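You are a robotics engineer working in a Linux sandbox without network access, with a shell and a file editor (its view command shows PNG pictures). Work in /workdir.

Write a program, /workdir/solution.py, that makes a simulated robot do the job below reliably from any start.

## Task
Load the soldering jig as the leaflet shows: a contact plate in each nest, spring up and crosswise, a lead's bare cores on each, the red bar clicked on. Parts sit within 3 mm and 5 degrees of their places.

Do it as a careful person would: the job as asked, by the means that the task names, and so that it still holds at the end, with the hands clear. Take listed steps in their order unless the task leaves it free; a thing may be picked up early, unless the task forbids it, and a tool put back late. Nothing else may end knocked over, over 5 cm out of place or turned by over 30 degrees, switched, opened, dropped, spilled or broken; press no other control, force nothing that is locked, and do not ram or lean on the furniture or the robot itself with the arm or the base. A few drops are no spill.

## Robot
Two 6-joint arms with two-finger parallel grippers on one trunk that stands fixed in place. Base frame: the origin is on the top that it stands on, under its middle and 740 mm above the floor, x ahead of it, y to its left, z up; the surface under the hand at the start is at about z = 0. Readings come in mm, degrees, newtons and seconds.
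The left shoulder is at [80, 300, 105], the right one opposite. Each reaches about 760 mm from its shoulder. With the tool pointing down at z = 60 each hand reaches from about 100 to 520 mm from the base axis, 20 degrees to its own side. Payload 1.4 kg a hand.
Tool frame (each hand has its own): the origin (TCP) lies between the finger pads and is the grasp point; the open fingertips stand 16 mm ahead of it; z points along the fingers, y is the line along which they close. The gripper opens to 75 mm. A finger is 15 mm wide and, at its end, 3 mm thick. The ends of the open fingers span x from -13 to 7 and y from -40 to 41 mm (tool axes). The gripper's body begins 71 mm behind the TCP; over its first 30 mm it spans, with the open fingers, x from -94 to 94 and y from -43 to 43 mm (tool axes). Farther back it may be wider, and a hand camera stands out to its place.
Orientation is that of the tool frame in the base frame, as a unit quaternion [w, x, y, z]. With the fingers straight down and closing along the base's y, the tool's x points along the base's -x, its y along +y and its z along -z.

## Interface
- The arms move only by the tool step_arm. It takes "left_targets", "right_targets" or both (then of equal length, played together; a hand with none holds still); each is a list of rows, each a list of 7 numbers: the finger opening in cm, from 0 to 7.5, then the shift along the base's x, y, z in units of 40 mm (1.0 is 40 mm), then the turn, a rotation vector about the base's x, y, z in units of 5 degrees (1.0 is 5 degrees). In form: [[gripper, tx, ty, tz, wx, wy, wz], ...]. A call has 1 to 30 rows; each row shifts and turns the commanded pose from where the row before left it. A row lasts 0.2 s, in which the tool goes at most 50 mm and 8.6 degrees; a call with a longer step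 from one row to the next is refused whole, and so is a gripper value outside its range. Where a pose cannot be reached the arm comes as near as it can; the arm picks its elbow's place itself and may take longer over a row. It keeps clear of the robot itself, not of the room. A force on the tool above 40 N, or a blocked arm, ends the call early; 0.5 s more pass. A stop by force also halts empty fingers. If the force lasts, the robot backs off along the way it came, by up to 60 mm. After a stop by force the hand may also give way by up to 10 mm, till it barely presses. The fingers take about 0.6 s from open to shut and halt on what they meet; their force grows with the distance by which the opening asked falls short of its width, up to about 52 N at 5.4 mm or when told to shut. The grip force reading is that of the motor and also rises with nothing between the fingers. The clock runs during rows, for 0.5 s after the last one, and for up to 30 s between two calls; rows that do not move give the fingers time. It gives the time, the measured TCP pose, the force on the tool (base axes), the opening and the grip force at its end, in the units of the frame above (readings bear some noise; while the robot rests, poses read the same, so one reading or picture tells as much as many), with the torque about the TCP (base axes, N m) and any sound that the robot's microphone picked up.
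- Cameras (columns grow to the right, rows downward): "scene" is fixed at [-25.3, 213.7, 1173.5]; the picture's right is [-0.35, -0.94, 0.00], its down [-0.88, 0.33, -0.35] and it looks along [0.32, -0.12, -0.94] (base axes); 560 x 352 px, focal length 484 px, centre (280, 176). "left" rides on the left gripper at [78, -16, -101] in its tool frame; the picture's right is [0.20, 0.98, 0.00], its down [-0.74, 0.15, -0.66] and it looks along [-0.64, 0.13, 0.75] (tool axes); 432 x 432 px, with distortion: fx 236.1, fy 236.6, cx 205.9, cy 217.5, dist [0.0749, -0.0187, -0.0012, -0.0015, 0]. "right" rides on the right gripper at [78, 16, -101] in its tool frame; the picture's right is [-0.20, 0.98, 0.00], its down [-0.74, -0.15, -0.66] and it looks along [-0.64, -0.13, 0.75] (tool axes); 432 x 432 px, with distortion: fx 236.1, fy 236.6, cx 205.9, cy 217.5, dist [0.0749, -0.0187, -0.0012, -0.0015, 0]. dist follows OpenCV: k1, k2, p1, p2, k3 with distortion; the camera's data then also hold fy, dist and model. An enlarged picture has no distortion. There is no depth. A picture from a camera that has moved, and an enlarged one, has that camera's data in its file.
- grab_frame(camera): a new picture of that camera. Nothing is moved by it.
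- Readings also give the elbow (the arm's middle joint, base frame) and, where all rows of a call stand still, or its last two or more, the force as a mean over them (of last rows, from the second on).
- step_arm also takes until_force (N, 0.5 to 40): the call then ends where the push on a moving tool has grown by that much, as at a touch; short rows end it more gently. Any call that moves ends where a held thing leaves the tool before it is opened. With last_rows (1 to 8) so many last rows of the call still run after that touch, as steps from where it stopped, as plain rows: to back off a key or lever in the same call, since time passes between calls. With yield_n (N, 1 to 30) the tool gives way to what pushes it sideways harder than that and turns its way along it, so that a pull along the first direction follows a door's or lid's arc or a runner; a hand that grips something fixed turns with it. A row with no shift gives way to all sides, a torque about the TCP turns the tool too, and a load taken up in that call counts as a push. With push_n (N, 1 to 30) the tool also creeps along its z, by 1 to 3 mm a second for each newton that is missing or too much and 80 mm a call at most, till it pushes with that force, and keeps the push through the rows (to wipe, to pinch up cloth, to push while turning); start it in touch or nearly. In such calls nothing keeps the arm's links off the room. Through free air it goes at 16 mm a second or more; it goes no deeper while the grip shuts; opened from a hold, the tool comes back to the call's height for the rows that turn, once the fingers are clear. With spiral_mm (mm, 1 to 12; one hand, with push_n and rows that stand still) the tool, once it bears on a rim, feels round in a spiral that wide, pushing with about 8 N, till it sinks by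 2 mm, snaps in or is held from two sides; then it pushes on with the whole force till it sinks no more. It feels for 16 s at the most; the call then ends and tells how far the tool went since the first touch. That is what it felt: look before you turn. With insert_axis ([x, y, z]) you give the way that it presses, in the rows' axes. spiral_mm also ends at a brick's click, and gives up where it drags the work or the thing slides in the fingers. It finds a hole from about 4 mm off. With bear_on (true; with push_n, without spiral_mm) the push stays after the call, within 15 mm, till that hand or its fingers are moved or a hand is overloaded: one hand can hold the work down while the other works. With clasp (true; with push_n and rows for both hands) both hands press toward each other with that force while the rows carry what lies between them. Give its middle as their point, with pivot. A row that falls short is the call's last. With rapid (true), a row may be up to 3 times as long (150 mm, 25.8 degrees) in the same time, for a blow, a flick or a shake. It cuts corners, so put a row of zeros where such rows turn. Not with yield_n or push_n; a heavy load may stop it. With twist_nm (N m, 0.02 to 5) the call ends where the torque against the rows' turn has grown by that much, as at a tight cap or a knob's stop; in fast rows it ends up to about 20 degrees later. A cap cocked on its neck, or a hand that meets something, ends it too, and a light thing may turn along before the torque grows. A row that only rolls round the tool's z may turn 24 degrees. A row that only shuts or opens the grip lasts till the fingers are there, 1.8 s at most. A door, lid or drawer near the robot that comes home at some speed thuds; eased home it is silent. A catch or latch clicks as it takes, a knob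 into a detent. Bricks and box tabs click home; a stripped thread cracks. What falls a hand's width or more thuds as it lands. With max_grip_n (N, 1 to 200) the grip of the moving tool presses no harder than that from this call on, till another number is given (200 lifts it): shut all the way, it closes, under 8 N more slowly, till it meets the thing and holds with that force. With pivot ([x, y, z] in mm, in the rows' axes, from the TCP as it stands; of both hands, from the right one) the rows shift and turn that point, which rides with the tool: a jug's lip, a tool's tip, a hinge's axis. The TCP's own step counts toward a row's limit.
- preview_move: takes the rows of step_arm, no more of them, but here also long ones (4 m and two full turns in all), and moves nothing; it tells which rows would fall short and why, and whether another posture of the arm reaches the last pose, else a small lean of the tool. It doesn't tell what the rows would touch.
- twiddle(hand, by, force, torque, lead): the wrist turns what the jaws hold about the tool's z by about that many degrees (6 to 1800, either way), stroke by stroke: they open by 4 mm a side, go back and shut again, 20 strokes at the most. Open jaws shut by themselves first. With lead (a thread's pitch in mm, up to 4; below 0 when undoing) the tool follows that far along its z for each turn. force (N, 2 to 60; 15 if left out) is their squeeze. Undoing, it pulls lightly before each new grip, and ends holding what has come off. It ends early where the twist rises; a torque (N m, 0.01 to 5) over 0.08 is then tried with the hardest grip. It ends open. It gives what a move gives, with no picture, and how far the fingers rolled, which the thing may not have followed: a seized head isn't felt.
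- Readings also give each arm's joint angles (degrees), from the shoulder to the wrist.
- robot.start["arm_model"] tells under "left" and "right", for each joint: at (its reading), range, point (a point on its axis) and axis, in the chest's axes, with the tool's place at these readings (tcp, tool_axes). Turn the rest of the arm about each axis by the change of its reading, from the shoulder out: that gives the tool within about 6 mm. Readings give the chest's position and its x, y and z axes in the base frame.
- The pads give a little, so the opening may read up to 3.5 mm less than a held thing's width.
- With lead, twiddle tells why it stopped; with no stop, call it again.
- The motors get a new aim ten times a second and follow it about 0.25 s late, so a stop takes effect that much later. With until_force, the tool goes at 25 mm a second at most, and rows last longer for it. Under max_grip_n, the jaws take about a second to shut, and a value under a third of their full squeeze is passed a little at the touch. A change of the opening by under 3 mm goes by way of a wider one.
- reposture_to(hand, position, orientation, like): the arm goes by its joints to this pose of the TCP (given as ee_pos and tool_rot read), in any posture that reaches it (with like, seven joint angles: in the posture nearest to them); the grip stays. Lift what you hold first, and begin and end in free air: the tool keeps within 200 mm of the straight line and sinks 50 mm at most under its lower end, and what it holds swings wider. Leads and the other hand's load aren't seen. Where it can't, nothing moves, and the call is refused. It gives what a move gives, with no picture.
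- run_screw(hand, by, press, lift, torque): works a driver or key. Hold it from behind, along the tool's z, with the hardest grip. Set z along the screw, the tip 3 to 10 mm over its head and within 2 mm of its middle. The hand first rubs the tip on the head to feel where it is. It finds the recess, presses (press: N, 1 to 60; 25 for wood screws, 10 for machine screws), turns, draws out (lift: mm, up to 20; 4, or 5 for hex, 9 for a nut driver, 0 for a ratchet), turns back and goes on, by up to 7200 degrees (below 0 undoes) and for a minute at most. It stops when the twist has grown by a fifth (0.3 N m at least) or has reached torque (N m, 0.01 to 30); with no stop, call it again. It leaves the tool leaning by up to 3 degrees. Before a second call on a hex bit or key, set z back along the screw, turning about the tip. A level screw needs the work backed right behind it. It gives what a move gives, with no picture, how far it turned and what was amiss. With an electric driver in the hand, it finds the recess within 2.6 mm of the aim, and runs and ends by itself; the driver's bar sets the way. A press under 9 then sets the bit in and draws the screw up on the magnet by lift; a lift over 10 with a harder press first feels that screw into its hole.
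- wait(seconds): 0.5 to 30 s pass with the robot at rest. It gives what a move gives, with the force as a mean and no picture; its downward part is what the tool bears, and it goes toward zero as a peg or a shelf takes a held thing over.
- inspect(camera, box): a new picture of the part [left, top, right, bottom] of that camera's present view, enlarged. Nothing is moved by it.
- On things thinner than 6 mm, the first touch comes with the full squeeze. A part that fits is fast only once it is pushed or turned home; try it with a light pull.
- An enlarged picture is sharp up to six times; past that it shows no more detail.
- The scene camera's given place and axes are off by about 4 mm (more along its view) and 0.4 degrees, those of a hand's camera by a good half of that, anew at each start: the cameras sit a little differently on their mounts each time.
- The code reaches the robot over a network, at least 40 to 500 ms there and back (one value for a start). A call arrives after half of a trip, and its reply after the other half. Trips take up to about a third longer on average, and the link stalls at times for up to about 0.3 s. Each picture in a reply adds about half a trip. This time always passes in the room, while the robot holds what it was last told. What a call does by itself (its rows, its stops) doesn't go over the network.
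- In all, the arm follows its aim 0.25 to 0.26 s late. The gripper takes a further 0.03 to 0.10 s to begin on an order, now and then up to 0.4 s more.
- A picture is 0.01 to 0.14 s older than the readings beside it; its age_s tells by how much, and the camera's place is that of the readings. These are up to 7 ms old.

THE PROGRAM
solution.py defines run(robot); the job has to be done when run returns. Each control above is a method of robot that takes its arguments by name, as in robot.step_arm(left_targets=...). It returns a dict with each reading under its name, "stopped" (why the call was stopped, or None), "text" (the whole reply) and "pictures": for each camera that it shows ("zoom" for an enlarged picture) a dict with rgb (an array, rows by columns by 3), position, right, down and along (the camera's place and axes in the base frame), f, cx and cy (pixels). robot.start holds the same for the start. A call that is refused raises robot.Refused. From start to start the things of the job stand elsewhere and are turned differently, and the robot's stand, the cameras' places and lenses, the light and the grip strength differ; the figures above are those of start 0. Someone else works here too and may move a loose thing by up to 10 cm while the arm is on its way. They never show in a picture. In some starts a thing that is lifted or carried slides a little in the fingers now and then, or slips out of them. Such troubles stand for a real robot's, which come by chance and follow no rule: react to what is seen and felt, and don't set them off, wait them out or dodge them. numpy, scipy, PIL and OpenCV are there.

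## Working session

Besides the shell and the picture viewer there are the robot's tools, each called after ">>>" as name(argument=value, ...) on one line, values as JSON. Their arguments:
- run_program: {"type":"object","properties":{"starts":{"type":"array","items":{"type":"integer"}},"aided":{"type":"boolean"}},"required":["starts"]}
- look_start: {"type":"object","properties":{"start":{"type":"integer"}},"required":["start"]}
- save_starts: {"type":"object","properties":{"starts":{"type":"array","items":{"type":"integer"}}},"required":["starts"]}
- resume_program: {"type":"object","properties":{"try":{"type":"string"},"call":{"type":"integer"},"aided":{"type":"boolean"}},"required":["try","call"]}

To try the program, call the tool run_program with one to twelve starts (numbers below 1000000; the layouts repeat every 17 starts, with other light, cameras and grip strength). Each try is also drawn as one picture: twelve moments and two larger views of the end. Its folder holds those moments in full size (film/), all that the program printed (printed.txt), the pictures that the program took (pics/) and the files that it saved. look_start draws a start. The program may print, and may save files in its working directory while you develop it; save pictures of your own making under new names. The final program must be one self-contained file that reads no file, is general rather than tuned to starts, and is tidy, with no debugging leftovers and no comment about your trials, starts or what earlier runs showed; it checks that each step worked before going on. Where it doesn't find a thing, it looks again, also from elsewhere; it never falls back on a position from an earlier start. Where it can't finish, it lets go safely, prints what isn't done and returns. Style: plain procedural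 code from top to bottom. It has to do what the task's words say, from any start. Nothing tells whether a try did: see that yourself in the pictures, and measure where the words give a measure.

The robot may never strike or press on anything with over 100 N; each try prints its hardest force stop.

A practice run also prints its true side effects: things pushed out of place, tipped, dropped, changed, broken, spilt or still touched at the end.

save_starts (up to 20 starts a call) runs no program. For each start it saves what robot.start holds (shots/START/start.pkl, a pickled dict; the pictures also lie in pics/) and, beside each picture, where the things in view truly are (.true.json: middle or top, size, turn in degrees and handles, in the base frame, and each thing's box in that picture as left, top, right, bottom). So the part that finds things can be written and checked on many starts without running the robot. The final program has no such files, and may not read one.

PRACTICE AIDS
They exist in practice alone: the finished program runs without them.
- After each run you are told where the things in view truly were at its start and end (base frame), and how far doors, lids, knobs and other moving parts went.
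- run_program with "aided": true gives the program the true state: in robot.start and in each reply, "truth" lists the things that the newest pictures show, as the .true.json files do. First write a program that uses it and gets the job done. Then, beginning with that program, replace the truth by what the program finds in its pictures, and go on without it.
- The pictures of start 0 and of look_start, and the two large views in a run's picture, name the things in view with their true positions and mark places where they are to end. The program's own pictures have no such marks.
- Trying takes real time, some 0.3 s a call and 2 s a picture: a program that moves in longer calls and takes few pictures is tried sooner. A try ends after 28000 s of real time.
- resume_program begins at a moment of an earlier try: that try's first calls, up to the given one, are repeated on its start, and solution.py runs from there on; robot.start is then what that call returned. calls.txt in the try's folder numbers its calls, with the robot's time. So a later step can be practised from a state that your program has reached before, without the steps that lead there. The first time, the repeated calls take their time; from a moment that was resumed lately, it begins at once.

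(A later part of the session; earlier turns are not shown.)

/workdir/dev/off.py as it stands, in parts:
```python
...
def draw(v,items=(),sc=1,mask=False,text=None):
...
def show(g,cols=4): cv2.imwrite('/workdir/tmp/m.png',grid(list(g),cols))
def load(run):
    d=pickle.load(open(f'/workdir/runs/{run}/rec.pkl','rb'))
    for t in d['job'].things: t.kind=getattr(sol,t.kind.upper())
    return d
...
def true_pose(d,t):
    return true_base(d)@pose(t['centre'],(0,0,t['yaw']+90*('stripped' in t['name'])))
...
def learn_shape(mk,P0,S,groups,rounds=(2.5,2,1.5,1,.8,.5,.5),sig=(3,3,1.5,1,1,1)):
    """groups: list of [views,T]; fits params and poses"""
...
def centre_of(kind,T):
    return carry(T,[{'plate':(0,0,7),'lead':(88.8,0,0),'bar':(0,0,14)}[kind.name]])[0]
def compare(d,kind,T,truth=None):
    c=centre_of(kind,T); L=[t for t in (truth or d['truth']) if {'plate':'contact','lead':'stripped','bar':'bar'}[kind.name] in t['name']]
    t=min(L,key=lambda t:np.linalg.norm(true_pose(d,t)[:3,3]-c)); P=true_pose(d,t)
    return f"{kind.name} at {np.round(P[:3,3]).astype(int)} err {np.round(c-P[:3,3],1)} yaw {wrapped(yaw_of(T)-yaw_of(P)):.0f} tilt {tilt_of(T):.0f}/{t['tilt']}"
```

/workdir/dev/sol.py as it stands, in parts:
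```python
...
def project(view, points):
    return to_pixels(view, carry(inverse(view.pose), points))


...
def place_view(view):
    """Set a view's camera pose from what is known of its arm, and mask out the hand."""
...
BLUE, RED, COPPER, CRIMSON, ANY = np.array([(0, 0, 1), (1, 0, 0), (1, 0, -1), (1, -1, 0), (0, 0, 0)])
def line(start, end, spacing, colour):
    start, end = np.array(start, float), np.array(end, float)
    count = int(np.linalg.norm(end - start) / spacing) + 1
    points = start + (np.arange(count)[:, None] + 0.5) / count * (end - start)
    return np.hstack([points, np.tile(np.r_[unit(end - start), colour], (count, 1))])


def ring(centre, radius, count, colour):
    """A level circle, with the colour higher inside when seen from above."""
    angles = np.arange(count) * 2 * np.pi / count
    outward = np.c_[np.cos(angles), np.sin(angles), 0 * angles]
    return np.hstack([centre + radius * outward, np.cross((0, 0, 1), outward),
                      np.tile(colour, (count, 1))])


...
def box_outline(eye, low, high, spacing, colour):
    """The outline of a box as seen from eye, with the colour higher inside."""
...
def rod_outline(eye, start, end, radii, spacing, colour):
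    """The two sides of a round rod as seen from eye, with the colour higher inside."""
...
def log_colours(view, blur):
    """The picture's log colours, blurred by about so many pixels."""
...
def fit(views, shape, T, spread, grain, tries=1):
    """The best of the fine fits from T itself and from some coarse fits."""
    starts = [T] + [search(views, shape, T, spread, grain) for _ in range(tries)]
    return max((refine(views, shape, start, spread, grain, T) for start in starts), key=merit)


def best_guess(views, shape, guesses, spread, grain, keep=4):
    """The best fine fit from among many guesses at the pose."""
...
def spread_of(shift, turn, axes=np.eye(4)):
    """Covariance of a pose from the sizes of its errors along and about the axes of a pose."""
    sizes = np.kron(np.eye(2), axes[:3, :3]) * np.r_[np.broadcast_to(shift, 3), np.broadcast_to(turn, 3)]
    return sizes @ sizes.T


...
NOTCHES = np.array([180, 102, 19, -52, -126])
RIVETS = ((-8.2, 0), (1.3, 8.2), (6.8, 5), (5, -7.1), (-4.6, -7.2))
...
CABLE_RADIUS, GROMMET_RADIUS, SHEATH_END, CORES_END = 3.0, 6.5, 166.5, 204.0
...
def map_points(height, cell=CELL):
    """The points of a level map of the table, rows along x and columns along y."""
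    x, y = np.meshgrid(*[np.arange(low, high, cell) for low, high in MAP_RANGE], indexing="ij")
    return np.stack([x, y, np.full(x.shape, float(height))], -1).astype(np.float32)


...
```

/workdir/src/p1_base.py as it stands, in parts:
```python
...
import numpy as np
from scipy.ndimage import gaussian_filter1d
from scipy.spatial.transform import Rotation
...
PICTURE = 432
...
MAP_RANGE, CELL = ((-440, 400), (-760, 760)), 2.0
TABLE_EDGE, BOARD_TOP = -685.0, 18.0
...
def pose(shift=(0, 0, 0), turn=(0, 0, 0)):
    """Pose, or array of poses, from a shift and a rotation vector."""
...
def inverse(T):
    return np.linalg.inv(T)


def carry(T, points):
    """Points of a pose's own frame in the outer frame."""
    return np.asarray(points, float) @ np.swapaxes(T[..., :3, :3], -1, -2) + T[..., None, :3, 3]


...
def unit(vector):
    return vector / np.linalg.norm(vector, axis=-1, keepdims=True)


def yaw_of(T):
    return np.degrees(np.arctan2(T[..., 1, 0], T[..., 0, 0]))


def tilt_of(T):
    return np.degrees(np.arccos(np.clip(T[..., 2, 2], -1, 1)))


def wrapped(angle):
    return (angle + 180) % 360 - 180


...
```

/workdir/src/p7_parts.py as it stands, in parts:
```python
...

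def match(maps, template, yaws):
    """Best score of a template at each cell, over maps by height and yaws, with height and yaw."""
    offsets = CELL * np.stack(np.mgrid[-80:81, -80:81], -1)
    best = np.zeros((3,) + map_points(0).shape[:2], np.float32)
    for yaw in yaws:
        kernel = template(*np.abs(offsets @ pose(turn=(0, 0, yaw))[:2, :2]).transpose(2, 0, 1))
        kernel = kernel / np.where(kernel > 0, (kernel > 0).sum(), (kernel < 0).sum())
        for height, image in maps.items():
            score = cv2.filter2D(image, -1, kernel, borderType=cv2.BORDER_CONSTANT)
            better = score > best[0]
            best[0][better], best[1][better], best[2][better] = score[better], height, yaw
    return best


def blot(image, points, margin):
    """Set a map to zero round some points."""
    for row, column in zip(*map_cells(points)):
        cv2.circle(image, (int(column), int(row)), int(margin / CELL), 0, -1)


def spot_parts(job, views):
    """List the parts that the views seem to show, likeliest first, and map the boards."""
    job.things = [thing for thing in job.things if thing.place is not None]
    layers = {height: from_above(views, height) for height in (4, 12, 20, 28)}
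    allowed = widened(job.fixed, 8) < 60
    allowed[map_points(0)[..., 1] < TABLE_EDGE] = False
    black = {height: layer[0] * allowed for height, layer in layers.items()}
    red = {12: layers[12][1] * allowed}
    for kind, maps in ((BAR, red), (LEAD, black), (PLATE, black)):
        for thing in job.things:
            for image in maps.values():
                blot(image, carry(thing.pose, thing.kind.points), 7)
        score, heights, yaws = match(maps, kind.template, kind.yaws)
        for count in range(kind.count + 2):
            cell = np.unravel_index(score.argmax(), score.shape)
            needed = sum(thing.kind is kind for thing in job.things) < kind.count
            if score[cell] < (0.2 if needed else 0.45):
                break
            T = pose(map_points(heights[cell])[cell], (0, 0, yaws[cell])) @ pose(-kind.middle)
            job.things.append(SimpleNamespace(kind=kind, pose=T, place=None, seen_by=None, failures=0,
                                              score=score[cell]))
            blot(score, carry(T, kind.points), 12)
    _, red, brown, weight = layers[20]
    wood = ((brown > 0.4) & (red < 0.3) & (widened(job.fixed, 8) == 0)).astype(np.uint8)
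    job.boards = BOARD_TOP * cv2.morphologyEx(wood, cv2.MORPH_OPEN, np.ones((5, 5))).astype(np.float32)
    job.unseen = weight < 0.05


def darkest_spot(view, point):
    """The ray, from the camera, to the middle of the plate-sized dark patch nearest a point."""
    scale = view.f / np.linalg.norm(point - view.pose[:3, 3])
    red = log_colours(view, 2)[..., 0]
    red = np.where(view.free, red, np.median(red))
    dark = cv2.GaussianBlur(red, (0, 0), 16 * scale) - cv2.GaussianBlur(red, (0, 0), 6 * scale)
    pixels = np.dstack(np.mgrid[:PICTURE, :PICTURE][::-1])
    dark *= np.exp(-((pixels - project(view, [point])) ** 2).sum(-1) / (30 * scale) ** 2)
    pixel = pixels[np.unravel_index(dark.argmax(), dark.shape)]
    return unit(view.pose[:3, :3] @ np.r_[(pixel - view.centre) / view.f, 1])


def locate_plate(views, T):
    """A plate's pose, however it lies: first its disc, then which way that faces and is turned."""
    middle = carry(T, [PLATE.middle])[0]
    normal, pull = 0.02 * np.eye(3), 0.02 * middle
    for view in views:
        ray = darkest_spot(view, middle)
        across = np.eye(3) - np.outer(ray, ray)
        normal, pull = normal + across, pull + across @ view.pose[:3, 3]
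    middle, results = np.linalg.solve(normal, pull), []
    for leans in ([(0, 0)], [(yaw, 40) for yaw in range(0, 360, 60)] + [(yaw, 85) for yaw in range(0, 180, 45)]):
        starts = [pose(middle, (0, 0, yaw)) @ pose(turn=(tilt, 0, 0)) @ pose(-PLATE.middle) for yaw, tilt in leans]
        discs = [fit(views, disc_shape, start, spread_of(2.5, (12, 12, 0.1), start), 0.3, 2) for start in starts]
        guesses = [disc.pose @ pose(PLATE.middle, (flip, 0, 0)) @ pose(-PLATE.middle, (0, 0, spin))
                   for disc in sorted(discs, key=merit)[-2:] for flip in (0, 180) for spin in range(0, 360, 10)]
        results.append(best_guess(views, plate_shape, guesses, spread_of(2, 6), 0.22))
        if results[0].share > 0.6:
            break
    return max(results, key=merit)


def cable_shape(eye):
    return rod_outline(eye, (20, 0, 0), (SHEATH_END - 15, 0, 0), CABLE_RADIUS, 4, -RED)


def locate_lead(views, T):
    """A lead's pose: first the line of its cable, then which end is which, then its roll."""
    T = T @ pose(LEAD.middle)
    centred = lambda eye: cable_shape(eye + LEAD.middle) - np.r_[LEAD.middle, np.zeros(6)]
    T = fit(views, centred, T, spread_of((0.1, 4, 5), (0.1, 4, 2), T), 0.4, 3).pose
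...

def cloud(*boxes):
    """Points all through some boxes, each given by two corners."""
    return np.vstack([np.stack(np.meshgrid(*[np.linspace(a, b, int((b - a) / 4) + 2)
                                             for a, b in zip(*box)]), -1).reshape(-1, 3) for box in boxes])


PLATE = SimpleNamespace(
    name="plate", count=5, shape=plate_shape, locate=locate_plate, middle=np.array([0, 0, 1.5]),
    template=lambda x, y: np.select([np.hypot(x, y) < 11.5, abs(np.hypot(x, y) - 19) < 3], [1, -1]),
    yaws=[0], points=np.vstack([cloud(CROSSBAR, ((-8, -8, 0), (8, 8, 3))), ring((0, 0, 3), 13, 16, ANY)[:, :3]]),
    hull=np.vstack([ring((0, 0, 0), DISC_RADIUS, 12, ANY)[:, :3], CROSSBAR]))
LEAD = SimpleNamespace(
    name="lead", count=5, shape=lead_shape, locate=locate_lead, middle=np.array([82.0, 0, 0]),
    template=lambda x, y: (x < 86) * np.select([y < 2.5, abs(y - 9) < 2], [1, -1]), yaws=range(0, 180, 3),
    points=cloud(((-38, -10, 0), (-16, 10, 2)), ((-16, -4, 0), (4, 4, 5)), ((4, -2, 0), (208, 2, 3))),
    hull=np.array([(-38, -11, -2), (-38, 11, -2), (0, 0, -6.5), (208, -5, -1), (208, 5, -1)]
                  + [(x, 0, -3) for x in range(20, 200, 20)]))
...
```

```bash
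cd /workdir; cat dev/off.py dev/rec.py dev/t_survey.py dev/build.py tmp/a.py; ls runs; du -sh runs
```

```text
import sys,pickle,glob,time,json; sys.path.insert(0,'/workdir/dev')
import subprocess; subprocess.run(['python3','/workdir/dev/build.py'])
import sol
from sol import *
np.set_printoptions(precision=2,suppress=True,linewidth=170)
def replay(run):
    """arms and views rebuilt from a recording"""
    d=pickle.load(open(f'/workdir/runs/{run}/rec.pkl','rb'))
    class R:
        start=d['start']
        def inspect(s=None,**k): return R.cur
    arms={s:new_arm(R,s) for s in('left','right')}; views=[]
    for i,(n,k,r) in enumerate(d['log']):
        if n=='step_arm': take_readings(arms['left' if 'left_targets' in k else 'right'],r)
        if n=='inspect' and k['camera'] in arms: R.cur=r; v=look(arms[k['camera']]); v.i=i; views.append(v)
    return d,list(arms.values()),views
def draw(v,items=(),sc=1,mask=False,text=None):
    im=cv2.resize(v.rgb[:,:,::-1],None,fx=sc,fy=sc,interpolation=cv2.INTER_CUBIC if sc>=1 else cv2.INTER_AREA).copy()
    if mask:
        for c in cv2.findContours(v.free,cv2.RETR_LIST,cv2.CHAIN_APPROX_NONE)[0]: cv2.polylines(im,[((c+.5)*sc).astype(np.int32)],True,(255,128,0))
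    for k,(shape,T) in enumerate(items):
        P=carry(T,shape(carry(inverse(T),[v.pose[:3,3]])[0])[:,:3]); P=P[carry(inverse(v.pose),P)[:,2]>20]
        for u,w in (project(v,P)+.5)*sc-.5:
            if abs(u)<3000 and abs(w)<3000: cv2.circle(im,(int(round(u*8)),int(round(w*8))),6,[(0,255,0),(0,255,255),(255,255,0),(255,0,255)][k%4],-1,cv2.LINE_AA,3)
    if text: cv2.putText(im,text,(3,14),0,.45,(0,255,255),1)
    return im
def grid(g,cols):
    H=max(i.shape[0] for i in g);W=max(i.shape[1] for i in g)
    g=[cv2.copyMakeBorder(i,0,H-i.shape[0],0,W-i.shape[1],0) for i in g]
    while len(g)%cols: g.append(np.zeros_like(g[0]))
    return np.vstack([np.hstack(g[i:i+cols]) for i in range(0,len(g),cols)])
def show(g,cols=4): cv2.imwrite('/workdir/tmp/m.png',grid(list(g),cols))
def load(run):
    d=pickle.load(open(f'/workdir/runs/{run}/rec.pkl','rb'))
    for t in d['job'].things: t.kind=getattr(sol,t.kind.upper())
    return d
def base_of(job,k=0):
    a=job.arms[k]; return a.base@pose(a.errors[:3],a.errors[3:6])
def true_base(d):
    """robot base in the jig frame, from the truth of the fixed stock (tin at jig (260,-510))"""
    tin=[t for t in d['truth'] if 'tin' in t['name']][0]['centre']; return pose((260-tin[0],-510-tin[1],0))
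def true_pose(d,t):
    return true_base(d)@pose(t['centre'],(0,0,t['yaw']+90*('stripped' in t['name'])))
from scipy.optimize import least_squares
def learn_shape(mk,P0,S,groups,rounds=(2.5,2,1.5,1,.8,.5,.5),sig=(3,3,1.5,1,1,1)):
    """groups: list of [views,T]; fits params and poses"""
    p=np.array(P0,float); n=len(p); T0=[T for _,T in groups]
    for R in rounds:
        obs=[]
        for gi,(V,T) in enumerate(groups):
            for v in V:
                eye=carry(inverse(T),[v.pose[:3,3]])[0]; E=mk(p)(eye); W=carry(T,E[:,:3]); px=project(v,W)
                nn=unit(project(v,W+.1*E[:,3:6]@T[:3,:3].T)-px)[:,::-1]*(1,-1); sc=v.f/np.linalg.norm(eye); w=max(.8,R*sc/5)
                st=np.diff(sample(log_colours(v,w),px[:,None]+nn[:,None]*w*np.arange(-6.5,7)[:,None]),axis=1)
                g=np.where(E[:,None,6:].any(-1),(st*E[:,None,6:]).sum(-1),abs(st).max(-1))
                i=g[:,1:-1].argmax(1)+1; k=np.arange(len(g)); a,b,c=g[k,i-1],g[k,i],g[k,i+1]
                ok=(b>.03)&(b>a)&(b>c)&(sample(v.free,px)>.99); off=w*(i-6+.5*(a-c)/np.minimum(a-2*b+c,-1e-6))
                obs.append((gi,v,eye,px+nn*off[:,None],nn,ok,sc))
        def res(x):
            out=[(x[:n]-P0)/S]; Ts=[nudged(T,x[n+6*j:n+6*j+6]) for j,(_,T) in enumerate(groups)]; f=mk(x[:n])
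            out+=[difference(T,t0)/sig for T,t0 in zip(Ts,T0)]
            for gi,v,eye,px,nn,ok,sc in obs:
                E=f(eye)
                out.append(((project(v,carry(Ts[gi],E[:,:3]))-px)*nn).sum(1)[ok]/sc/(R/3) if len(E)==len(ok) else np.zeros(ok.sum()))
            return np.concatenate(out)
        x=np.r_[p,np.zeros(6*len(groups))]; r0=res(x); J=np.array([(res(x+1e-4*e)-r0)/1e-4 for e in np.eye(len(x))]).T; dx=0*x
        for _ in range(8):
            w=1/(1+(r0+J@dx)**2)**2; w[:len(x)]=1; dx=-np.linalg.solve(J.T@(J*w[:,None]),J.T@(w*r0))
        x=x+dx; p=x[:n]; e=np.median(abs(r0+J@dx))*R/3
        for j,g in enumerate(groups): g[1]=nudged(g[1],x[n+6*j:n+6*j+6])
    print(p,'median mm',round(e,3)); return p
def centre_of(kind,T):
    return carry(T,[{'plate':(0,0,7),'lead':(88.8,0,0),'bar':(0,0,14)}[kind.name]])[0]
def compare(d,kind,T,truth=None):
    c=centre_of(kind,T); L=[t for t in (truth or d['truth']) if {'plate':'contact','lead':'stripped','bar':'bar'}[kind.name] in t['name']]
    t=min(L,key=lambda t:np.linalg.norm(true_pose(d,t)[:3,3]-c)); P=true_pose(d,t)
    return f"{kind.name} at {np.round(P[:3,3]).astype(int)} err {np.round(c-P[:3,3],1)} yaw {wrapped(yaw_of(T)-yaw_of(P)):.0f} tilt {tilt_of(T):.0f}/{t['tilt']}"
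import pickle, time, traceback
np.set_printoptions(precision=2, suppress=True, linewidth=170)
class Rec:
    def __init__(s, robot):
        s._r=robot; s.start=robot.start; s.Refused=robot.Refused; s.log=[]; s.truth={}; s.note(robot.start); s.t=0; s.views=[]
    def note(s,r):
        for t in r.get('truth') or []: s.truth[(t['name'],tuple(t['centre']))]=t
        s.last_truth=r.get('truth') or getattr(s,'last_truth',None)
    def __getattr__(s,n):
        def f(**k):
            r=getattr(s._r,n)(**k); s.log.append((n,k,r)); s.note(r); s.t=r.get('t',s.t); s.reply=r
            if n=='step_arm':
                odd=[k for k in r if 'leant' in k or 'out of reach' in k or 'thud' in k or 'sound' in k or 'click' in k]
                if r['stopped'] or odd: print('   !',len(s.log),s.t,r['stopped'],[(k,r[k]) for k in odd])
            return r
        return f
    def save(s,job=None,**extra):
        if job:
            for a in job.arms: a.robot=None
            for v in s.views+job.views+[v for a in job.arms for v,_ in a.sightings]: v.maps={}
            extra['job']=job; extra['views']=s.views
            for t in job.things: t.kind=t.kind.name
        pickle.dump(dict(start=s.start,log=s.log,truth=list(s.truth.values()),**extra),open('rec.pkl','wb'))
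_look=look
def look(arm,*a,**k):
    v=_look(arm,*a,**k); v.call=len(arm.robot.log); v.t=arm.robot.t; v.truth=arm.robot.reply.get('truth'); v.given=camera_pose(arm.robot.reply['pictures']['zoom']); arm.robot.views.append(v); return v
def run(robot):
    robot=Rec(robot); job=new_job(robot); extra={}
    try:
        c0=[a.camera.copy() for a in job.arms]
        print('set up',set_up(job),robot.t,[len(a.sightings) for a in job.arms],[difference(a.camera,c)[:3] for a,c in zip(job.arms,c0)])
        extra['survey']=survey(job); print('survey',robot.t,len(extra['survey']))
        a=job.arms[0]; B=a.base@pose(a.errors[:3],a.errors[3:6]); close=[]
        for t in list(robot.truth.values()):
            if t['name'] not in('stripped lead','clamp bar','riveted contact plate'): continue
            c=carry(B,[t['centre']])[0]; yaw=t['yaw']+(90 if 'lead' in t['name'] else 0); u=np.array([np.cos(np.radians(yaw)),np.sin(np.radians(yaw)),0])
            arm=job.arms[0 if t['centre'][1]>0 else 1]; take_turn(job,arm); room=obstacles(job); n=0
            for dy,pitch in((90,0),(-90,0),(0,0),(180,0),(45,0),(-45,0),(135,0),(-135,0),(0,20),(180,20),(90,20),(-90,20),(45,25),(-45,25),(135,25),(-135,25)):
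                p=c
                q,ok=solve(arm,hand_pose(p,yaw+dy,pitch)@pose((-15,0,-70)))
                if not ok or clearance(arm,q,room)<15: continue
                travel(job,arm,q); vs=[]
                if 'plate' in t['name']: vs.append(look(arm,c,4))
                else:
                    vs.append(look(arm))
                    if len(close)<12 or 'bar' in t['name']:
                        for s in ((-85,90) if 'lead' in t['name'] else (0,130,-130)): vs.append(look(arm,c+u*s,3))
                close.append((t,vs)); n+=1
                if n==2: break
        extra['close']=close; print('done',robot.t)
    except Exception: print(traceback.format_exc())
    robot.save(job,**extra)
import sys,glob
src=''.join(open(f).read() for f in sorted(glob.glob('/workdir/src/p*.py')))
open('/workdir/dev/sol.py','w').write(src)
if len(sys.argv)>1 and sys.argv[1]=='final': open('/workdir/solution.py','w').write(src)
elif len(sys.argv)>1: open('/workdir/solution.py','w').write(src+'\n'+open('/workdir/dev/rec.py').read()+'\n'+open(f'/workdir/dev/{sys.argv[2]}.py').read())
import sys; sys.path.insert(0,'/workdir/dev')
from off import *
for run in sys.argv[1:]:
    d=load(run); job=d['job']; V=d['survey']+job.views; t=time.time()
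    for a in job.arms: a.fix=np.eye(4)
    for v in d['views']: place_view(v)
    spot_parts(job,V); print(run,round(time.time()-t,1))
    for th in job.things:
        c=centre_of(th.kind,th.pose); s=''
        C=[vs for t,vs in d['close'] if np.linalg.norm(true_pose(d,t)[:3,3]-c)<30 and th.kind.name in t['name']]
        if C:
            t=time.time(); r=th.kind.locate([vs[0] for vs in C],th.pose); s=f' => {compare(d,th.kind,r.pose).split("err")[1]} share {r.share:.2f} n{r.edges} {time.time()-t:.1f}s'
        print(f'{th.score:.2f}',compare(d,th.kind,th.pose).split('yaw')[0],s)
002_start1
003_start3
004_start3
005_start3
006_start5
007_start3
008_start0
008_start2
009_start2
010_start10
010_start4
010_start6
011_start13
011_start8
011_start9
012_start15
013_start0
014_start0
014_start9
015_start13
015_start17
016_start13
017_start0
017_start11
017_start4
017_start6
568M	runs
```

View /workdir/start0/pics/000_scene.png

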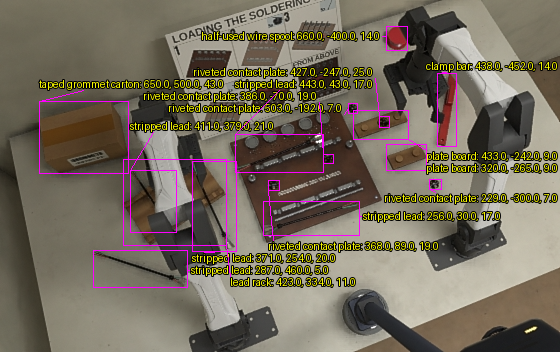

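```bash
cd /workdir; cat > tmp/lay.py <<'E'
import json,glob,numpy as np
for s in range(17):
    T={}
    for f in glob.glob(f'shots/{s}/**/*.true.json',recursive=True):
        d=json.load(open(f)); d=d if isinstance(d,list) else d.get('things',d)
        for t in d: T[(t['name'],tuple(t['centre']))]=t
    T=list(T.values())
    if s==0: print([ (t['name'],t['centre']) for t in T]); print(T[0])
    tin=[t for t in T if 'tin' in t['name']]
    o=np.array([tin[0]['centre'][0]-260,tin[0]['centre'][1]+510,0]) if tin else np.zeros(3)
    f=lambda t:'(%d,%d,%d|%d%s)'%(*(np.array(t['centre'])-o),t['yaw'],' t%d'%t['tilt'] if t['tilt']>3 else '')
    print(s,'jig',o[:2],'P',*[f(t) for t in T if 'contact' in t['name']],'\n   L',*[f(t) for t in T if 'stripped' in t['name']],'B',*[f(t) for t in T if 'bar' in t['name']])
E
python3 tmp/lay.py
```

```text
[('riveted contact plate', [368.0, 89.0, 19.0]), ('stripped lead', [287.0, 460.0, 5.0]), ('riveted contact plate', [503.0, -192.0, 7.0]), ('stripped lead', [411.0, 379.0, 21.0]), ('riveted contact plate', [229.0, -300.0, 7.0]), ('stripped lead', [256.0, 30.0, 17.0]), ('riveted contact plate', [386.0, -70.0, 19.0]), ('stripped lead', [443.0, 43.0, 17.0]), ('riveted contact plate', [427.0, -247.0, 25.0]), ('stripped lead', [371.0, 254.0, 20.0]), ('clamp bar', [438.0, -452.0, 14.0]), ('lead rack', [423.0, 334.0, 11.0]), ('plate board', [433.0, -242.0, 9.0]), ('plate board', [320.0, -265.0, 9.0]), ('half-used wire spool', [660.0, -400.0, 14.0]), ('taped grommet carton', [650.0, 500.0, 43.0])]
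{'name': 'riveted contact plate', 'centre': [368.0, 89.0, 19.0], 'size': [27.0, 28.0, 14.0], 'yaw': -10.0, 'tilt': 0, 'foot_top_z': [12.0, 26.0]}
0 jig [0. 0.] P (368,89,19|-10) (503,-192,7|92) (229,-300,7|1) (386,-70,19|169) (427,-247,25|104) 
   L (287,460,5|-38) (411,379,21|-74) (256,30,17|177) (443,43,17|2) (371,254,20|-84 t7) B (438,-452,14|-36)
1 jig [370. 150.] P (-18,33,19|-148) (-7,-59,19|86) (-51,-127,19|54) (-145,-273,7|136) (-110,-123,19|155) 
   L (62,431,5|-86) (8,340,21|-95) (4,293,21|-95) (-58,231,21|83) (-98,174,8|-87) B (-148,-351,14|180)
2 jig [320.  50.] P (70,-172,7|15) (-124,23,19|-62) (28,-72,19|87) (86,-119,19|-79) (74,-448,7|28) 
   L (-64,451,5|112) (46,403,21|-76) (57,358,21|-76) (69,312,21|-76) (62,225,5|-91) B (53,-398,14|0)
3 jig [370. 250.] P (117,-197,7|-161) (54,-290,7|-34) (-90,-337,7|145) (23,-50,19|-17) (-15,20,19|-139) 
   L (-29,377,21|-90) (-29,451,5|92) (-29,283,21|-90) (-29,236,21|-90) (-30,189,21|-90) B (-92,-447,14|21)
4 jig [370. 250.] P (10,-99,19|115) (38,-355,14|-2 t85) (-108,-341,7|-164) (-21,19,19|-71) (109,-302,7|102) 
   L (-60,410,21|-88) (-110,475,5|83) (-56,269,21|-88) (-54,222,21|-88) B (3,-471,14|-32)
5 jig [370. 250.] P (-129,-198,7|-120) (2,-261,7|47) (100,-123,19|1) (83,-46,19|139) (51,-203,7|-81) 
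   L (-98,491,5|105) (-3,369,21|-97) (-124,46,17|169) (-15,275,21|-97) (-21,229,21|-97) B (-145,-414,14|-11)
6 jig [ 320. -100.] P (82,-173,7|-79) (8,-213,5|12 t146) (-129,-344,12|113 t26) (-32,-357,7|-26) 
   L (-90,494,5|-57) (-98,173,5|91) (-81,312,21|-94) (-84,266,21|-94) B (1,-445,14|5)
7 jig [320. 200.] P (50,-217,7|-71) (-121,-357,7|19) (-161,-286,23|-165 t35) (-32,-179,7|-1) 
   L (-29,441,5|-87) (-27,286,21|-89) (-26,239,21|-89) (-25,192,21|-89) B (6,-428,14|11)
8 jig [370. 250.] P (73,-56,19|139) (54,-477,7|72) 
   L (-48,481,5|-55) (-64,348,21|-92) (-65,301,21|-92) (-67,254,21|-92) (2,35,17|180) B (17,-395,14|10)
9 jig [370. 250.] P (32,-373,7|-145) (-4,11,19|147) (25,-280,7|-92) (93,-52,19|57) 
   L (-13,382,21|-93) (-15,335,21|-93) (-83,515,5|49) (-20,241,21|-93) (-92,141,16|120) B (-191,-477,14|-88)
10 jig [0. 0.] P (466,-168,13|-178 t30) (328,-295,23|41 t33) (446,-275,21|140 t23) (282,-340,7|-102) (339,22,19|1) 
   L (140,520,5|10) (256,385,21|-75) (268,339,21|-75) (280,294,21|-75) (208,25,17|-177) B (299,-411,14|-178)
11 jig [320.  50.] P (119,-229,7|-48) (139,-131,19|-63) (-5,-253,7|114) 
   L (1,490,5|-70) (34,343,21|-87) (37,296,21|-87) (-37,210,19|-68 t7) B (-68,-457,14|-167)
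12 jig [370. 250.] P (76,-95,19|104) (-112,-311,7|-5) (-26,-469,7|-168) (-46,7,19|-145) (15,15,19|176) 
   L (-82,477,5|-47) (-6,307,21|-82) (0,260,21|-82) (-78,176,5|87) B (-166,-406,14|-3)
13 jig [370. 150.] P (89,-275,12|-146 t26) (-147,-206,7|118) (141,-169,12|-58 t28) 
   L (-156,502,5|55) (-50,352,21|-99) (-57,306,21|-99) (-64,259,21|-99) (-71,213,21|-99) B (30,-429,14|-23)
14 jig [370. 250.] P (-65,-348,7|-92) (14,-88,19|-69) (-115,-350,7|94) (-117,-109,19|-139) (-15,-188,7|-176) 
   L (39,502,5|-50) (44,371,21|-89) (45,324,21|-89) (46,277,21|-89) (-57,52,17|0) B (20,-462,14|-5)
15 jig [320. 200.] P (-111,-185,7|121) (27,-45,19|-155) (42,-379,7|-54) (-2,43,19|-101) 
   L (-1,482,5|-96) (22,365,21|-97) (16,318,21|-97) (10,272,21|-97) (-75,165,5|-90) B (-41,-422,14|177)
16 jig [0. 0.] P (218,-286,7|-1) (286,-244,7|64) (199,-98,19|76) (427,-322,17|159) 
   L (309,418,5|-87) (391,306,21|-92) (389,259,21|-92) (388,212,21|-92) (303,7,17|169) B (156,-504,14|-148)
```

```bash
cd /workdir
sed -i 's/pose((260-tin\[0\]/pose((253-tin[0]/' dev/off.py
python3 - <<'E'
import re
s=open('/workdir/src/p7_parts.py').read()
a=s.index('def match('); b=s.index('def blot(')
s=s[:a]+'''def match(maps, template, yaws):
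    """Best score of a template at each cell, over maps by height and yaws, with height and yaw."""
    size = map_points(0).shape[:2]
    offsets = CELL * np.stack(np.meshgrid(*[fft.fftfreq(n, 1 / n) for n in size], indexing="ij"), -1)
    spectra = {height: fft.rfft2(image) for height, image in maps.items()}
    best = np.zeros((3,) + size, np.float32)
    for yaw in yaws:
        kernel = template(*np.abs(offsets @ pose(turn=(0, 0, yaw))[:2, :2]).transpose(2, 0, 1))
        kernel = kernel / np.where(kernel > 0, (kernel > 0).sum(), (kernel < 0).sum())
        pattern = fft.rfft2(kernel.astype(np.float32))
        for height, spectrum in spectra.items():
            score = fft.irfft2(spectrum * pattern, size)
            better = score > best[0]
            best[0][better], best[1][better], best[2][better] = score[better], height, yaw
    return best


'''+s[b:]
a=s.index('def darkest_spot('); b=s.index('def cloud(')
s=s[:a]+'''def darkest_spot(view, point):
    """The point moved sideways onto the nearest dark patch of a plate's size."""
    eye = view.pose[:3, 3]
    distance = np.linalg.norm(point - eye)
    scale = view.f / distance
    red = log_colours(view, 2)[..., 0]
    red = np.where(view.free, red, np.median(red))
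    dark = cv2.GaussianBlur(red, (0, 0), 16 * scale) - cv2.GaussianBlur(red, (0, 0), 6 * scale)
    pixels = np.dstack(np.mgrid[:PICTURE, :PICTURE][::-1])
    dark *= np.exp(-((pixels - project(view, [point])) ** 2).sum(-1) / (30 * scale) ** 2)
    pixel = pixels[np.unravel_index(dark.argmax(), dark.shape)]
    return eye + distance * unit(view.pose[:3, :3] @ np.r_[(pixel - view.centre) / view.f, 1])


def in_depth(view, point, size):
    """Spread of a pose along the camera's line of sight to a point."""
    ray = np.r_[size * unit(point - view.pose[:3, 3]), 0, 0, 0]
    return np.outer(ray, ray)


def locate_plate(view, T):
    """A plate's pose, however it lies: first its disc, then which way that faces and is turned."""
    middle, results = darkest_spot(view, carry(T, [PLATE.middle])[0]), []
    for leans in ([(0, 0)], [(yaw, 35) for yaw in range(0, 360, 60)] + [(yaw, 85) for yaw in range(0, 180, 30)]):
        starts = [pose(middle, (0, 0, yaw)) @ pose(turn=(tilt, 0, 0)) @ pose(-PLATE.middle) for yaw, tilt in leans]
        discs = [fit([view], disc_shape, start, spread_of(2, (10, 10, 0.1) if tilt_of(start) else 0.5, start)
                     + in_depth(view, middle, 8), 0.3, 2) for start in starts]
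        for disc in sorted(discs, key=merit)[-4:]:
            guesses = [disc.pose @ pose(PLATE.middle, (flip, 0, 0)) @ pose(-PLATE.middle, (0, 0, spin))
                       for flip in (0, 180) for spin in range(0, 360, 10)]
            results.append(best_guess([view], plate_shape, guesses, spread_of(2, 6) + in_depth(view, middle, 4), 0.22))
        if results[0].share > 0.7:
            break
    return max(results, key=merit)


def cable_shape(eye):
    """The plain part of a lead's cable, about its middle."""
    return rod_outline(eye, (-65, 0, 0), (65, 0, 0), CABLE_RADIUS, 4, -RED)


def locate_lead(view, T):
    """A lead's pose: first the line of its cable, then which end is which."""
    T = T @ pose(LEAD.middle)
    T = pose(T[:3, 3], (0, 0, yaw_of(T)))
    T = fit([view], cable_shape, T, spread_of((0.1, 4, 2), (0.1, 1, 2), T), 0.4, 3).pose
    spread = spread_of((2, 1, 1), (3, 2, 0.5), T) + in_depth(view, T[:3, 3], 6)
    guesses = [T @ pose((shift, 0, 0), (0, 0, turn)) @ pose(-LEAD.middle)
               for shift in np.arange(-36, 37, 2.5) for turn in (0, 180)]
    T = best_guess([view], lead_shape, guesses, spread, 0.35, 8).pose
    return fit([view], lead_shape, T, spread, 0.3, 2)


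def locate_bar(view, T):
    return fit([view], bar_shape, T, spread_of((7, 4, 3), (1.5, 1, 1.5), T) + in_depth(view, T[:3, 3], 5), 0.35, 4)


'''+s[b:]
s=s.replace('''    allowed[map_points(0)[..., 1] < TABLE_EDGE] = False
''','''    allowed &= (map_points(0)[..., 1] > TABLE_EDGE) & (carry(inverse(job.arms[0].base), map_points(0))[..., 0] > 125)
''')
open('/workdir/src/p7_parts.py','w').write(s)
s=open('/workdir/src/p1_base.py').read()
s=s.replace("from scipy.ndimage","from scipy import fft\nfrom scipy.ndimage")
open('/workdir/src/p1_base.py','w').write(s)
E
cat > tmp/a.py <<'E'
import sys; sys.path.insert(0,'/workdir/dev')
from off import *
G=[]
for run in sys.argv[2:]:
    d=load(run); job=d['job']; V=d['survey']+job.views; t=time.time()
    for a in job.arms: a.fix=np.eye(4)
    for v in d['views']: place_view(v)
    spot_parts(job,V); print(run,round(time.time()-t,1))
    for th in job.things:
        if th.kind.name!=sys.argv[1]: continue
        c=centre_of(th.kind,th.pose); s=''
        C=[vs for t,vs in d['close'] if np.linalg.norm(true_pose(d,t)[:3,3]-c)<30 and th.kind.name in t['name']]
        print(f'{th.score:.2f}',compare(d,th.kind,th.pose).split('yaw')[0])
        for vs in C:
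            t=time.time(); r=th.kind.locate(vs[0],th.pose); print(f'     {len(G)} => {compare(d,th.kind,r.pose).split("err")[1]} share {r.share:.2f} n{r.edges} {time.time()-t:.1f}s')
            G.append((vs[0],th.kind.name,r.pose))
for v,_,_ in G: v.maps={}
pickle.dump(G,open(f'/workdir/tmp/G_{sys.argv[1]}.pkl','wb'))
E
python3 tmp/a.py plate 017_start0 017_start6 017_start11 017_start4
```

```text
017_start0 11.1
0.80 plate at [ 126 -192    7] err [-2.   0.   2.5] 
     0 =>  [ 2.6 21.2 24.5] yaw 91 tilt 30/0 share 0.23 n113 2.9s
     1 =>  [ 1.2 31.  -6.1] yaw -7 tilt 145/0 share 0.00 n39 2.4s
0.80 plate at [-148 -300    7] err [0.  2.  2.5] 
     2 =>  [0.3 1.9 2.5] yaw 0 tilt 0/0 share 0.60 n113 2.9s
     3 =>  [-0.9 -0.5  3.5] yaw -0 tilt 1/0 share 0.51 n115 2.6s
0.68 plate at [  50 -247   25] err [0.  1.  0.5] 
     4 =>  [ 0.7 -1.2  2.3] yaw 0 tilt 1/0 share 0.46 n116 2.8s
     5 =>  [0.2 1.8 1. ] yaw 0 tilt 1/0 share 0.50 n110 2.4s
0.63 plate at [  9 -70  19] err [ 1.   0.  -1.5] 
     6 =>  [-0.3  2.3  1. ] yaw 1 tilt 1/0 share 0.48 n112 2.2s
     7 =>  [0.1 0.1 2.9] yaw 0 tilt 2/0 share 0.52 n115 2.3s
0.58 plate at [-9 89 19] err [ 1.   1.  -1.5] 
     8 =>  [-0.5 -0.3  2.5] yaw -0 tilt 2/0 share 0.47 n114 2.1s
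     9 =>  [-0.5 -0.4  2.4] yaw -0 tilt 0/0 share 0.55 n114 2.2s
017_start6 7.8
0.83 plate at [ -39 -357    7] err [1.  1.  2.5] 
     10 =>  [ 0.1 -0.9  2.2] yaw 0 tilt 0/0 share 0.53 n113 2.2s
     11 =>  [ 0.6 -1.3  3.1] yaw -0 tilt 0/0 share 0.49 n114 2.3s
0.77 plate at [  75 -173    7] err [-1.  -1.   2.5] 
     12 =>  [-0.4  0.1  2.1] yaw 0 tilt 0/0 share 0.56 n115 2.2s
     13 =>  [0.2 0.  1.7] yaw 1 tilt 1/0 share 0.54 n110 2.2s
0.77 plate at [-136 -344   12] err [2.  2.  5.5] 
     14 =>  [ 0.5 -1.9  2.5] yaw 0 tilt 25/26 share 0.52 n109 2.3s
     15 =>  [ 0.1 -1.2  1.5] yaw -1 tilt 24/26 share 0.47 n105 2.2s
0.72 plate at [   1 -213    5] err [3.  1.  4.5] 
     16 =>  [-0.1  0.  -1.2] yaw 2 tilt 147/146 share 0.47 n89 2.1s
     17 =>  [ 0.2 -1.5 -0.9] yaw -3 tilt 148/146 share 0.46 n89 2.1s
0.64 plate at [-35 -21  19] err [-1.  -1.  -1.5] 
     18 =>  [-1.   0.2  2. ] yaw 0 tilt 0/0 share 0.54 n116 2.1s
     19 =>  [-1.4 -0.6  1. ] yaw 0 tilt 1/0 share 0.55 n109 2.1s
017_start11 9.6
0.85 plate at [ 112 -229    7] err [-2.   1.   2.5] 
     20 =>  [ 0.3 -0.8  1. ] yaw 1 tilt 1/0 share 0.59 n109 2.3s
     21 =>  [ 0.  -0.6  1.5] yaw 1 tilt 1/0 share 0.55 n109 2.2s
0.79 plate at [-143 -254    7] err [1.  0.  2.5] 
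     22 =>  [ 0.2 -0.6  2.1] yaw 1 tilt 1/0 share 0.54 n114 2.2s
     23 =>  [0.9 0.3 2.2] yaw 1 tilt 0/0 share 0.52 n112 2.5s
0.78 plate at [-107 -311    7] err [1.  1.  2.5] 
     24 =>  [ 0.1 -0.8  2.9] yaw 0 tilt 1/0 share 0.58 n115 3.7s
     25 =>  [ 0.3 -0.4  3. ] yaw -0 tilt 0/0 share 0.52 n116 4.3s
0.70 plate at [ -12 -253    7] err [-2.  -1.   2.5] 
     26 =>  [-0.2 -0.5  1.7] yaw 0 tilt 1/0 share 0.55 n114 4.4s
     27 =>  [-0.1 -0.2  1.2] yaw 0 tilt 0/0 share 0.52 n113 4.3s
0.59 plate at [ 132 -131   19] err [ 4.  -3.  -1.5] 
     28 =>  [ 0.3 -0.1  1.2] yaw 0 tilt 1/0 share 0.56 n115 4.4s
     29 =>  [-0.2 -0.3  1.8] yaw 1 tilt 1/0 share 0.45 n102 5.5s
0.48 plate at [-107 -311    7] err [  19.  -365.    26.5] 
017_start4 11.6
0.68 plate at [-115 -341    7] err [3.  1.  2.5] 
     30 =>  [2.  0.7 6.8] yaw 0 tilt 1/0 share 0.56 n115 2.2s
     31 =>  [25.  25.4 24.5] yaw 16 tilt 3/0 share 0.10 n68 2.8s
0.60 plate at [ 102 -302    7] err [6.  2.  2.5] 
     32 =>  [0.8 0.2 3.7] yaw 0 tilt 1/0 share 0.51 n109 4.3s
     33 =>  [1.  4.7 3.8] yaw -0 tilt 1/0 share 0.59 n112 4.4s
0.56 plate at [-28  19  19] err [ 0.   1.  -1.5] 
     34 =>  [-0.   0.4  2.1] yaw 0 tilt 1/0 share 0.59 n115 4.2s
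     35 =>  [-0.  -0.3  2.2] yaw 0 tilt 0/0 share 0.51 n113 4.6s
0.46 plate at [  3 -99  19] err [-1.   1.   6.5] 
     36 =>  [ 0.2 -0.5  1.6] yaw 0 tilt 0/0 share 0.56 n114 4.6s
     37 =>  [-0.3 -0.6  2.3] yaw 1 tilt 1/0 share 0.51 n109 4.1s
0.43 plate at [  31 -355   14] err [ 1.   9.  11.5] 
     38 =>  [3.6 4.4 0.1] yaw 1 tilt 85/85 share 0.40 n104 4.3s
     39 =>  [0.6 0.5 1.8] yaw -1 tilt 87/85 share 0.53 n113 3.1s
```

```bash
cd /workdir; cat > tmp/b.py <<'E'
import sys; sys.path.insert(0,'/workdir/dev')
from off import *
G=pickle.load(open('tmp/G_plate.pkl','rb'))
out=[]
for i in (2,4,9,16,17,38):
    v,_,T=G[i]; im=draw(v,[(plate_shape,T)],2.2); c=((project(v,[T[:3,3]])[0])*2.2).astype(int)
    im=cv2.getRectSubPix(im,(460,460),(float(c[0]),float(c[1]))); out.append(im)
show(out,3)
E
python3 tmp/b.py
```

```text
(no output)
```

View /workdir/tmp/m.png

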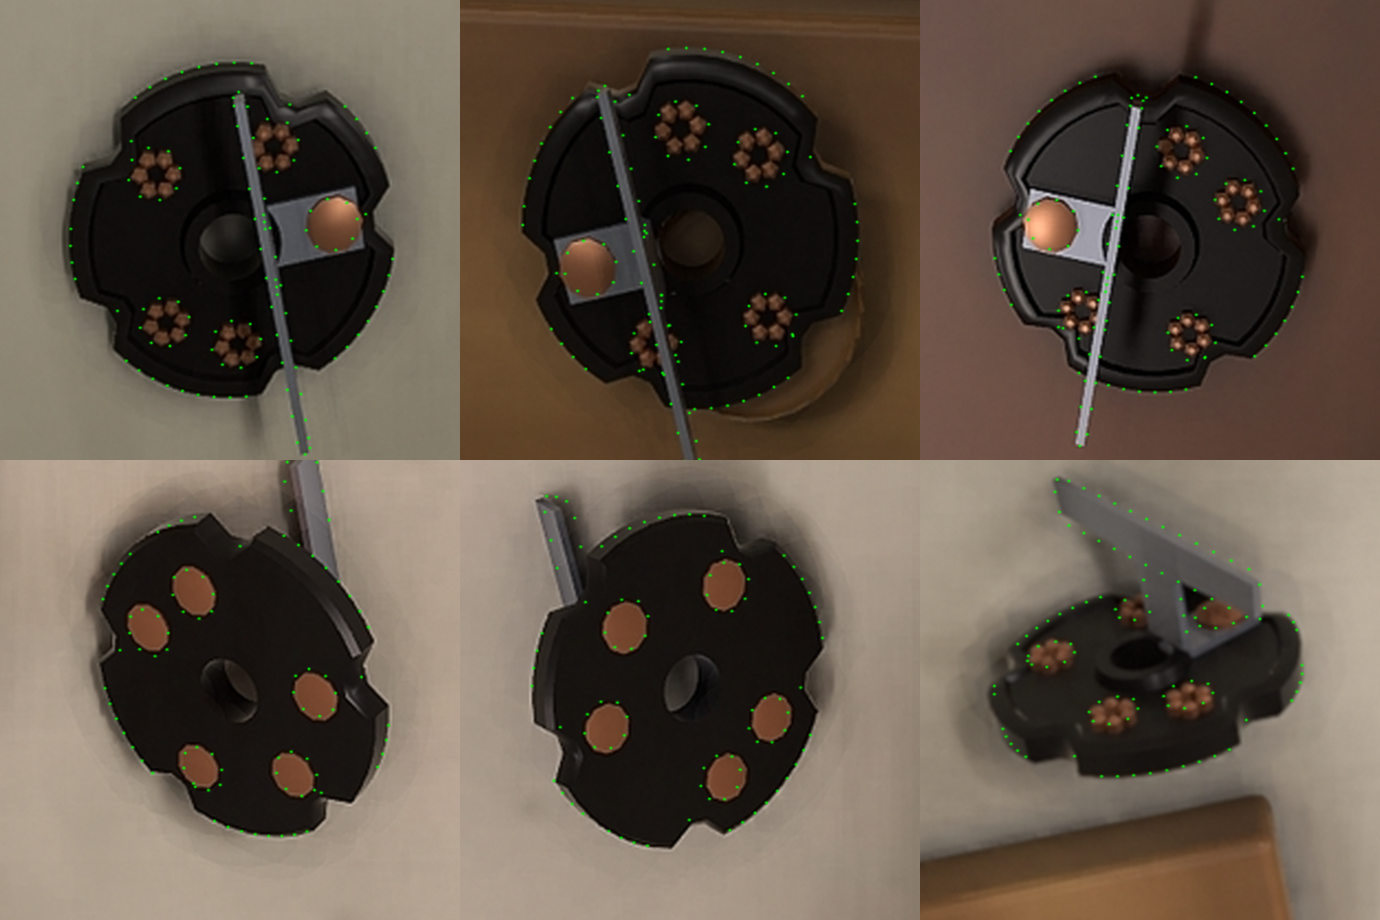

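```bash
cd /workdir; cat > tmp/b.py <<'E'
import sys; sys.path.insert(0,'/workdir/dev')
from off import *
G=pickle.load(open('tmp/G_plate.pkl','rb'))
Z={2:0,3:0,6:12,7:12,8:12,9:12,10:0,11:0,12:0,13:0,18:12,19:12,20:0,21:0,22:0,23:0,26:0,27:0,28:12,29:12,34:12,35:12,36:12,37:12}
groups=[]
for i,z in Z.items():
    v,_,T=G[i]; e=v.pose[:3,3]; p=e+(T[:3,3]-e)*(e[2]-z)/(e[2]-T[2,3]); groups.append([[v],pose(p,(0,0,yaw_of(T)))])
for i in (14,15,16,17,38,39): groups.append([[G[i][0]],G[i][2]])
names='R Rtop ztop sx sth sy sz0 sz1 notch r_riv z_riv r_eye z_eye r_under'.split()
P0=np.array([13.3,13.2,2.8,-3,.45,14,10.3,14,.83,2.2,3.4,2.1,3.4,2.0]+list(np.ravel(RIVETS))+[2.7,0.])
S=np.array([.3,.3,.5,.3,.1,.3,.5,.3,.03,.3,.5,.3,.5,.3]+[.4]*10+[.3,.5])
def mk(p):
    R,Rt,zt,sx,th,sy,z0,z1,nt,rr,zr,re,ze,ru=p[:14]; RV=p[14:24].reshape(5,2)
    def f(eye):
        e=ring((0,0,0),1,60,-RED); ang=np.degrees(np.arctan2(e[:,1],e[:,0])); ap=abs(wrapped(ang[:,None]-NOTCHES)).min(1)
        e[ap<4,:2]*=nt; e=e[(ap<4)|(ap>13)]; below=eye[2]<1.5; wall=((eye-13.3*e[:,:3])[:,:2]*e[:,:2]).sum(1)>0; top=wall==below
        e[:,:2]*=np.where(top,Rt,R)[:,None]; e[:,2]=np.where(top,zt,.1); e[:,3:6]*=-1 if below else 1
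        sp=box_outline(eye,(-3.45,-14,10.3),(-2.55,14,14),2.5,ANY)
        sp[:,0]=sx+(sp[:,0]+3)/.45*th; sp[:,1]*=sy/14; sp[:,2]=z0+(sp[:,2]-10.3)/3.7*(z1-z0)
        if below: return np.vstack([e,sp]+[ring((x,y,0),ru,8,-COPPER) for x,y in RV])
        return np.vstack([e,sp,ring((*RV[0],zr),rr,8,COPPER)]+[ring((x,y,ze),re,8,COPPER) for x,y in RV[1:]]+[line((sx-1,-p[24],3.5+p[25]),(sx-7,-p[24],3.5+p[25]),1.5,-BLUE),line((sx-7,p[24],3.5+p[25]),(sx-1,p[24],3.5+p[25]),1.5,-BLUE)])
    return f
p=learn_shape(mk,P0,S,groups,rounds=(1,.8,.5,.4),sig=(3,3,.4,.4,.4,2))
print(dict(zip(names,p.round(2))),p[14:].round(2)); print([round(g[1][2,3]-z,1) for g,z in zip(groups,Z.values())])
E
time python3 tmp/b.py
```

```text
[13.4  13.51  2.6  -3.03  0.36 14.17 10.53 13.88  0.87  2.28  3.38  2.14  3.26  2.27 -8.5  -0.    1.22  8.44  6.71  5.2   4.89 -6.97 -4.66 -7.12  2.61 -0.25] median mm 0.059
{'R': np.float64(13.4), 'Rtop': np.float64(13.51), 'ztop': np.float64(2.6), 'sx': np.float64(-3.03), 'sth': np.float64(0.36), 'sy': np.float64(14.17), 'sz0': np.float64(10.53), 'sz1': np.float64(13.88), 'notch': np.float64(0.87), 'r_riv': np.float64(2.28), 'z_riv': np.float64(3.38), 'r_eye': np.float64(2.14), 'z_eye': np.float64(3.26), 'r_under': np.float64(2.27)} [-8.5  -0.    1.22  8.44  6.71  5.2   4.89 -6.97 -4.66 -7.12  2.61 -0.25]
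[np.float64(0.5), np.float64(0.4), np.float64(-0.3), np.float64(0.2), np.float64(-0.2), np.float64(0.2), np.float64(0.2), np.float64(0.5), np.float64(0.1), np.float64(-0.0), np.float64(0.0), np.float64(-0.3), np.float64(-0.2), np.float64(-0.2), np.float64(0.1), np.float64(0.4), np.float64(-0.0), np.float64(0.1), np.float64(-0.2), np.float64(-0.2), np.float64(0.0), np.float64(0.1), np.float64(-0.1), np.float64(0.2)]
real	0m57.178s
user	0m57.783s
sys	0m0.356s
```

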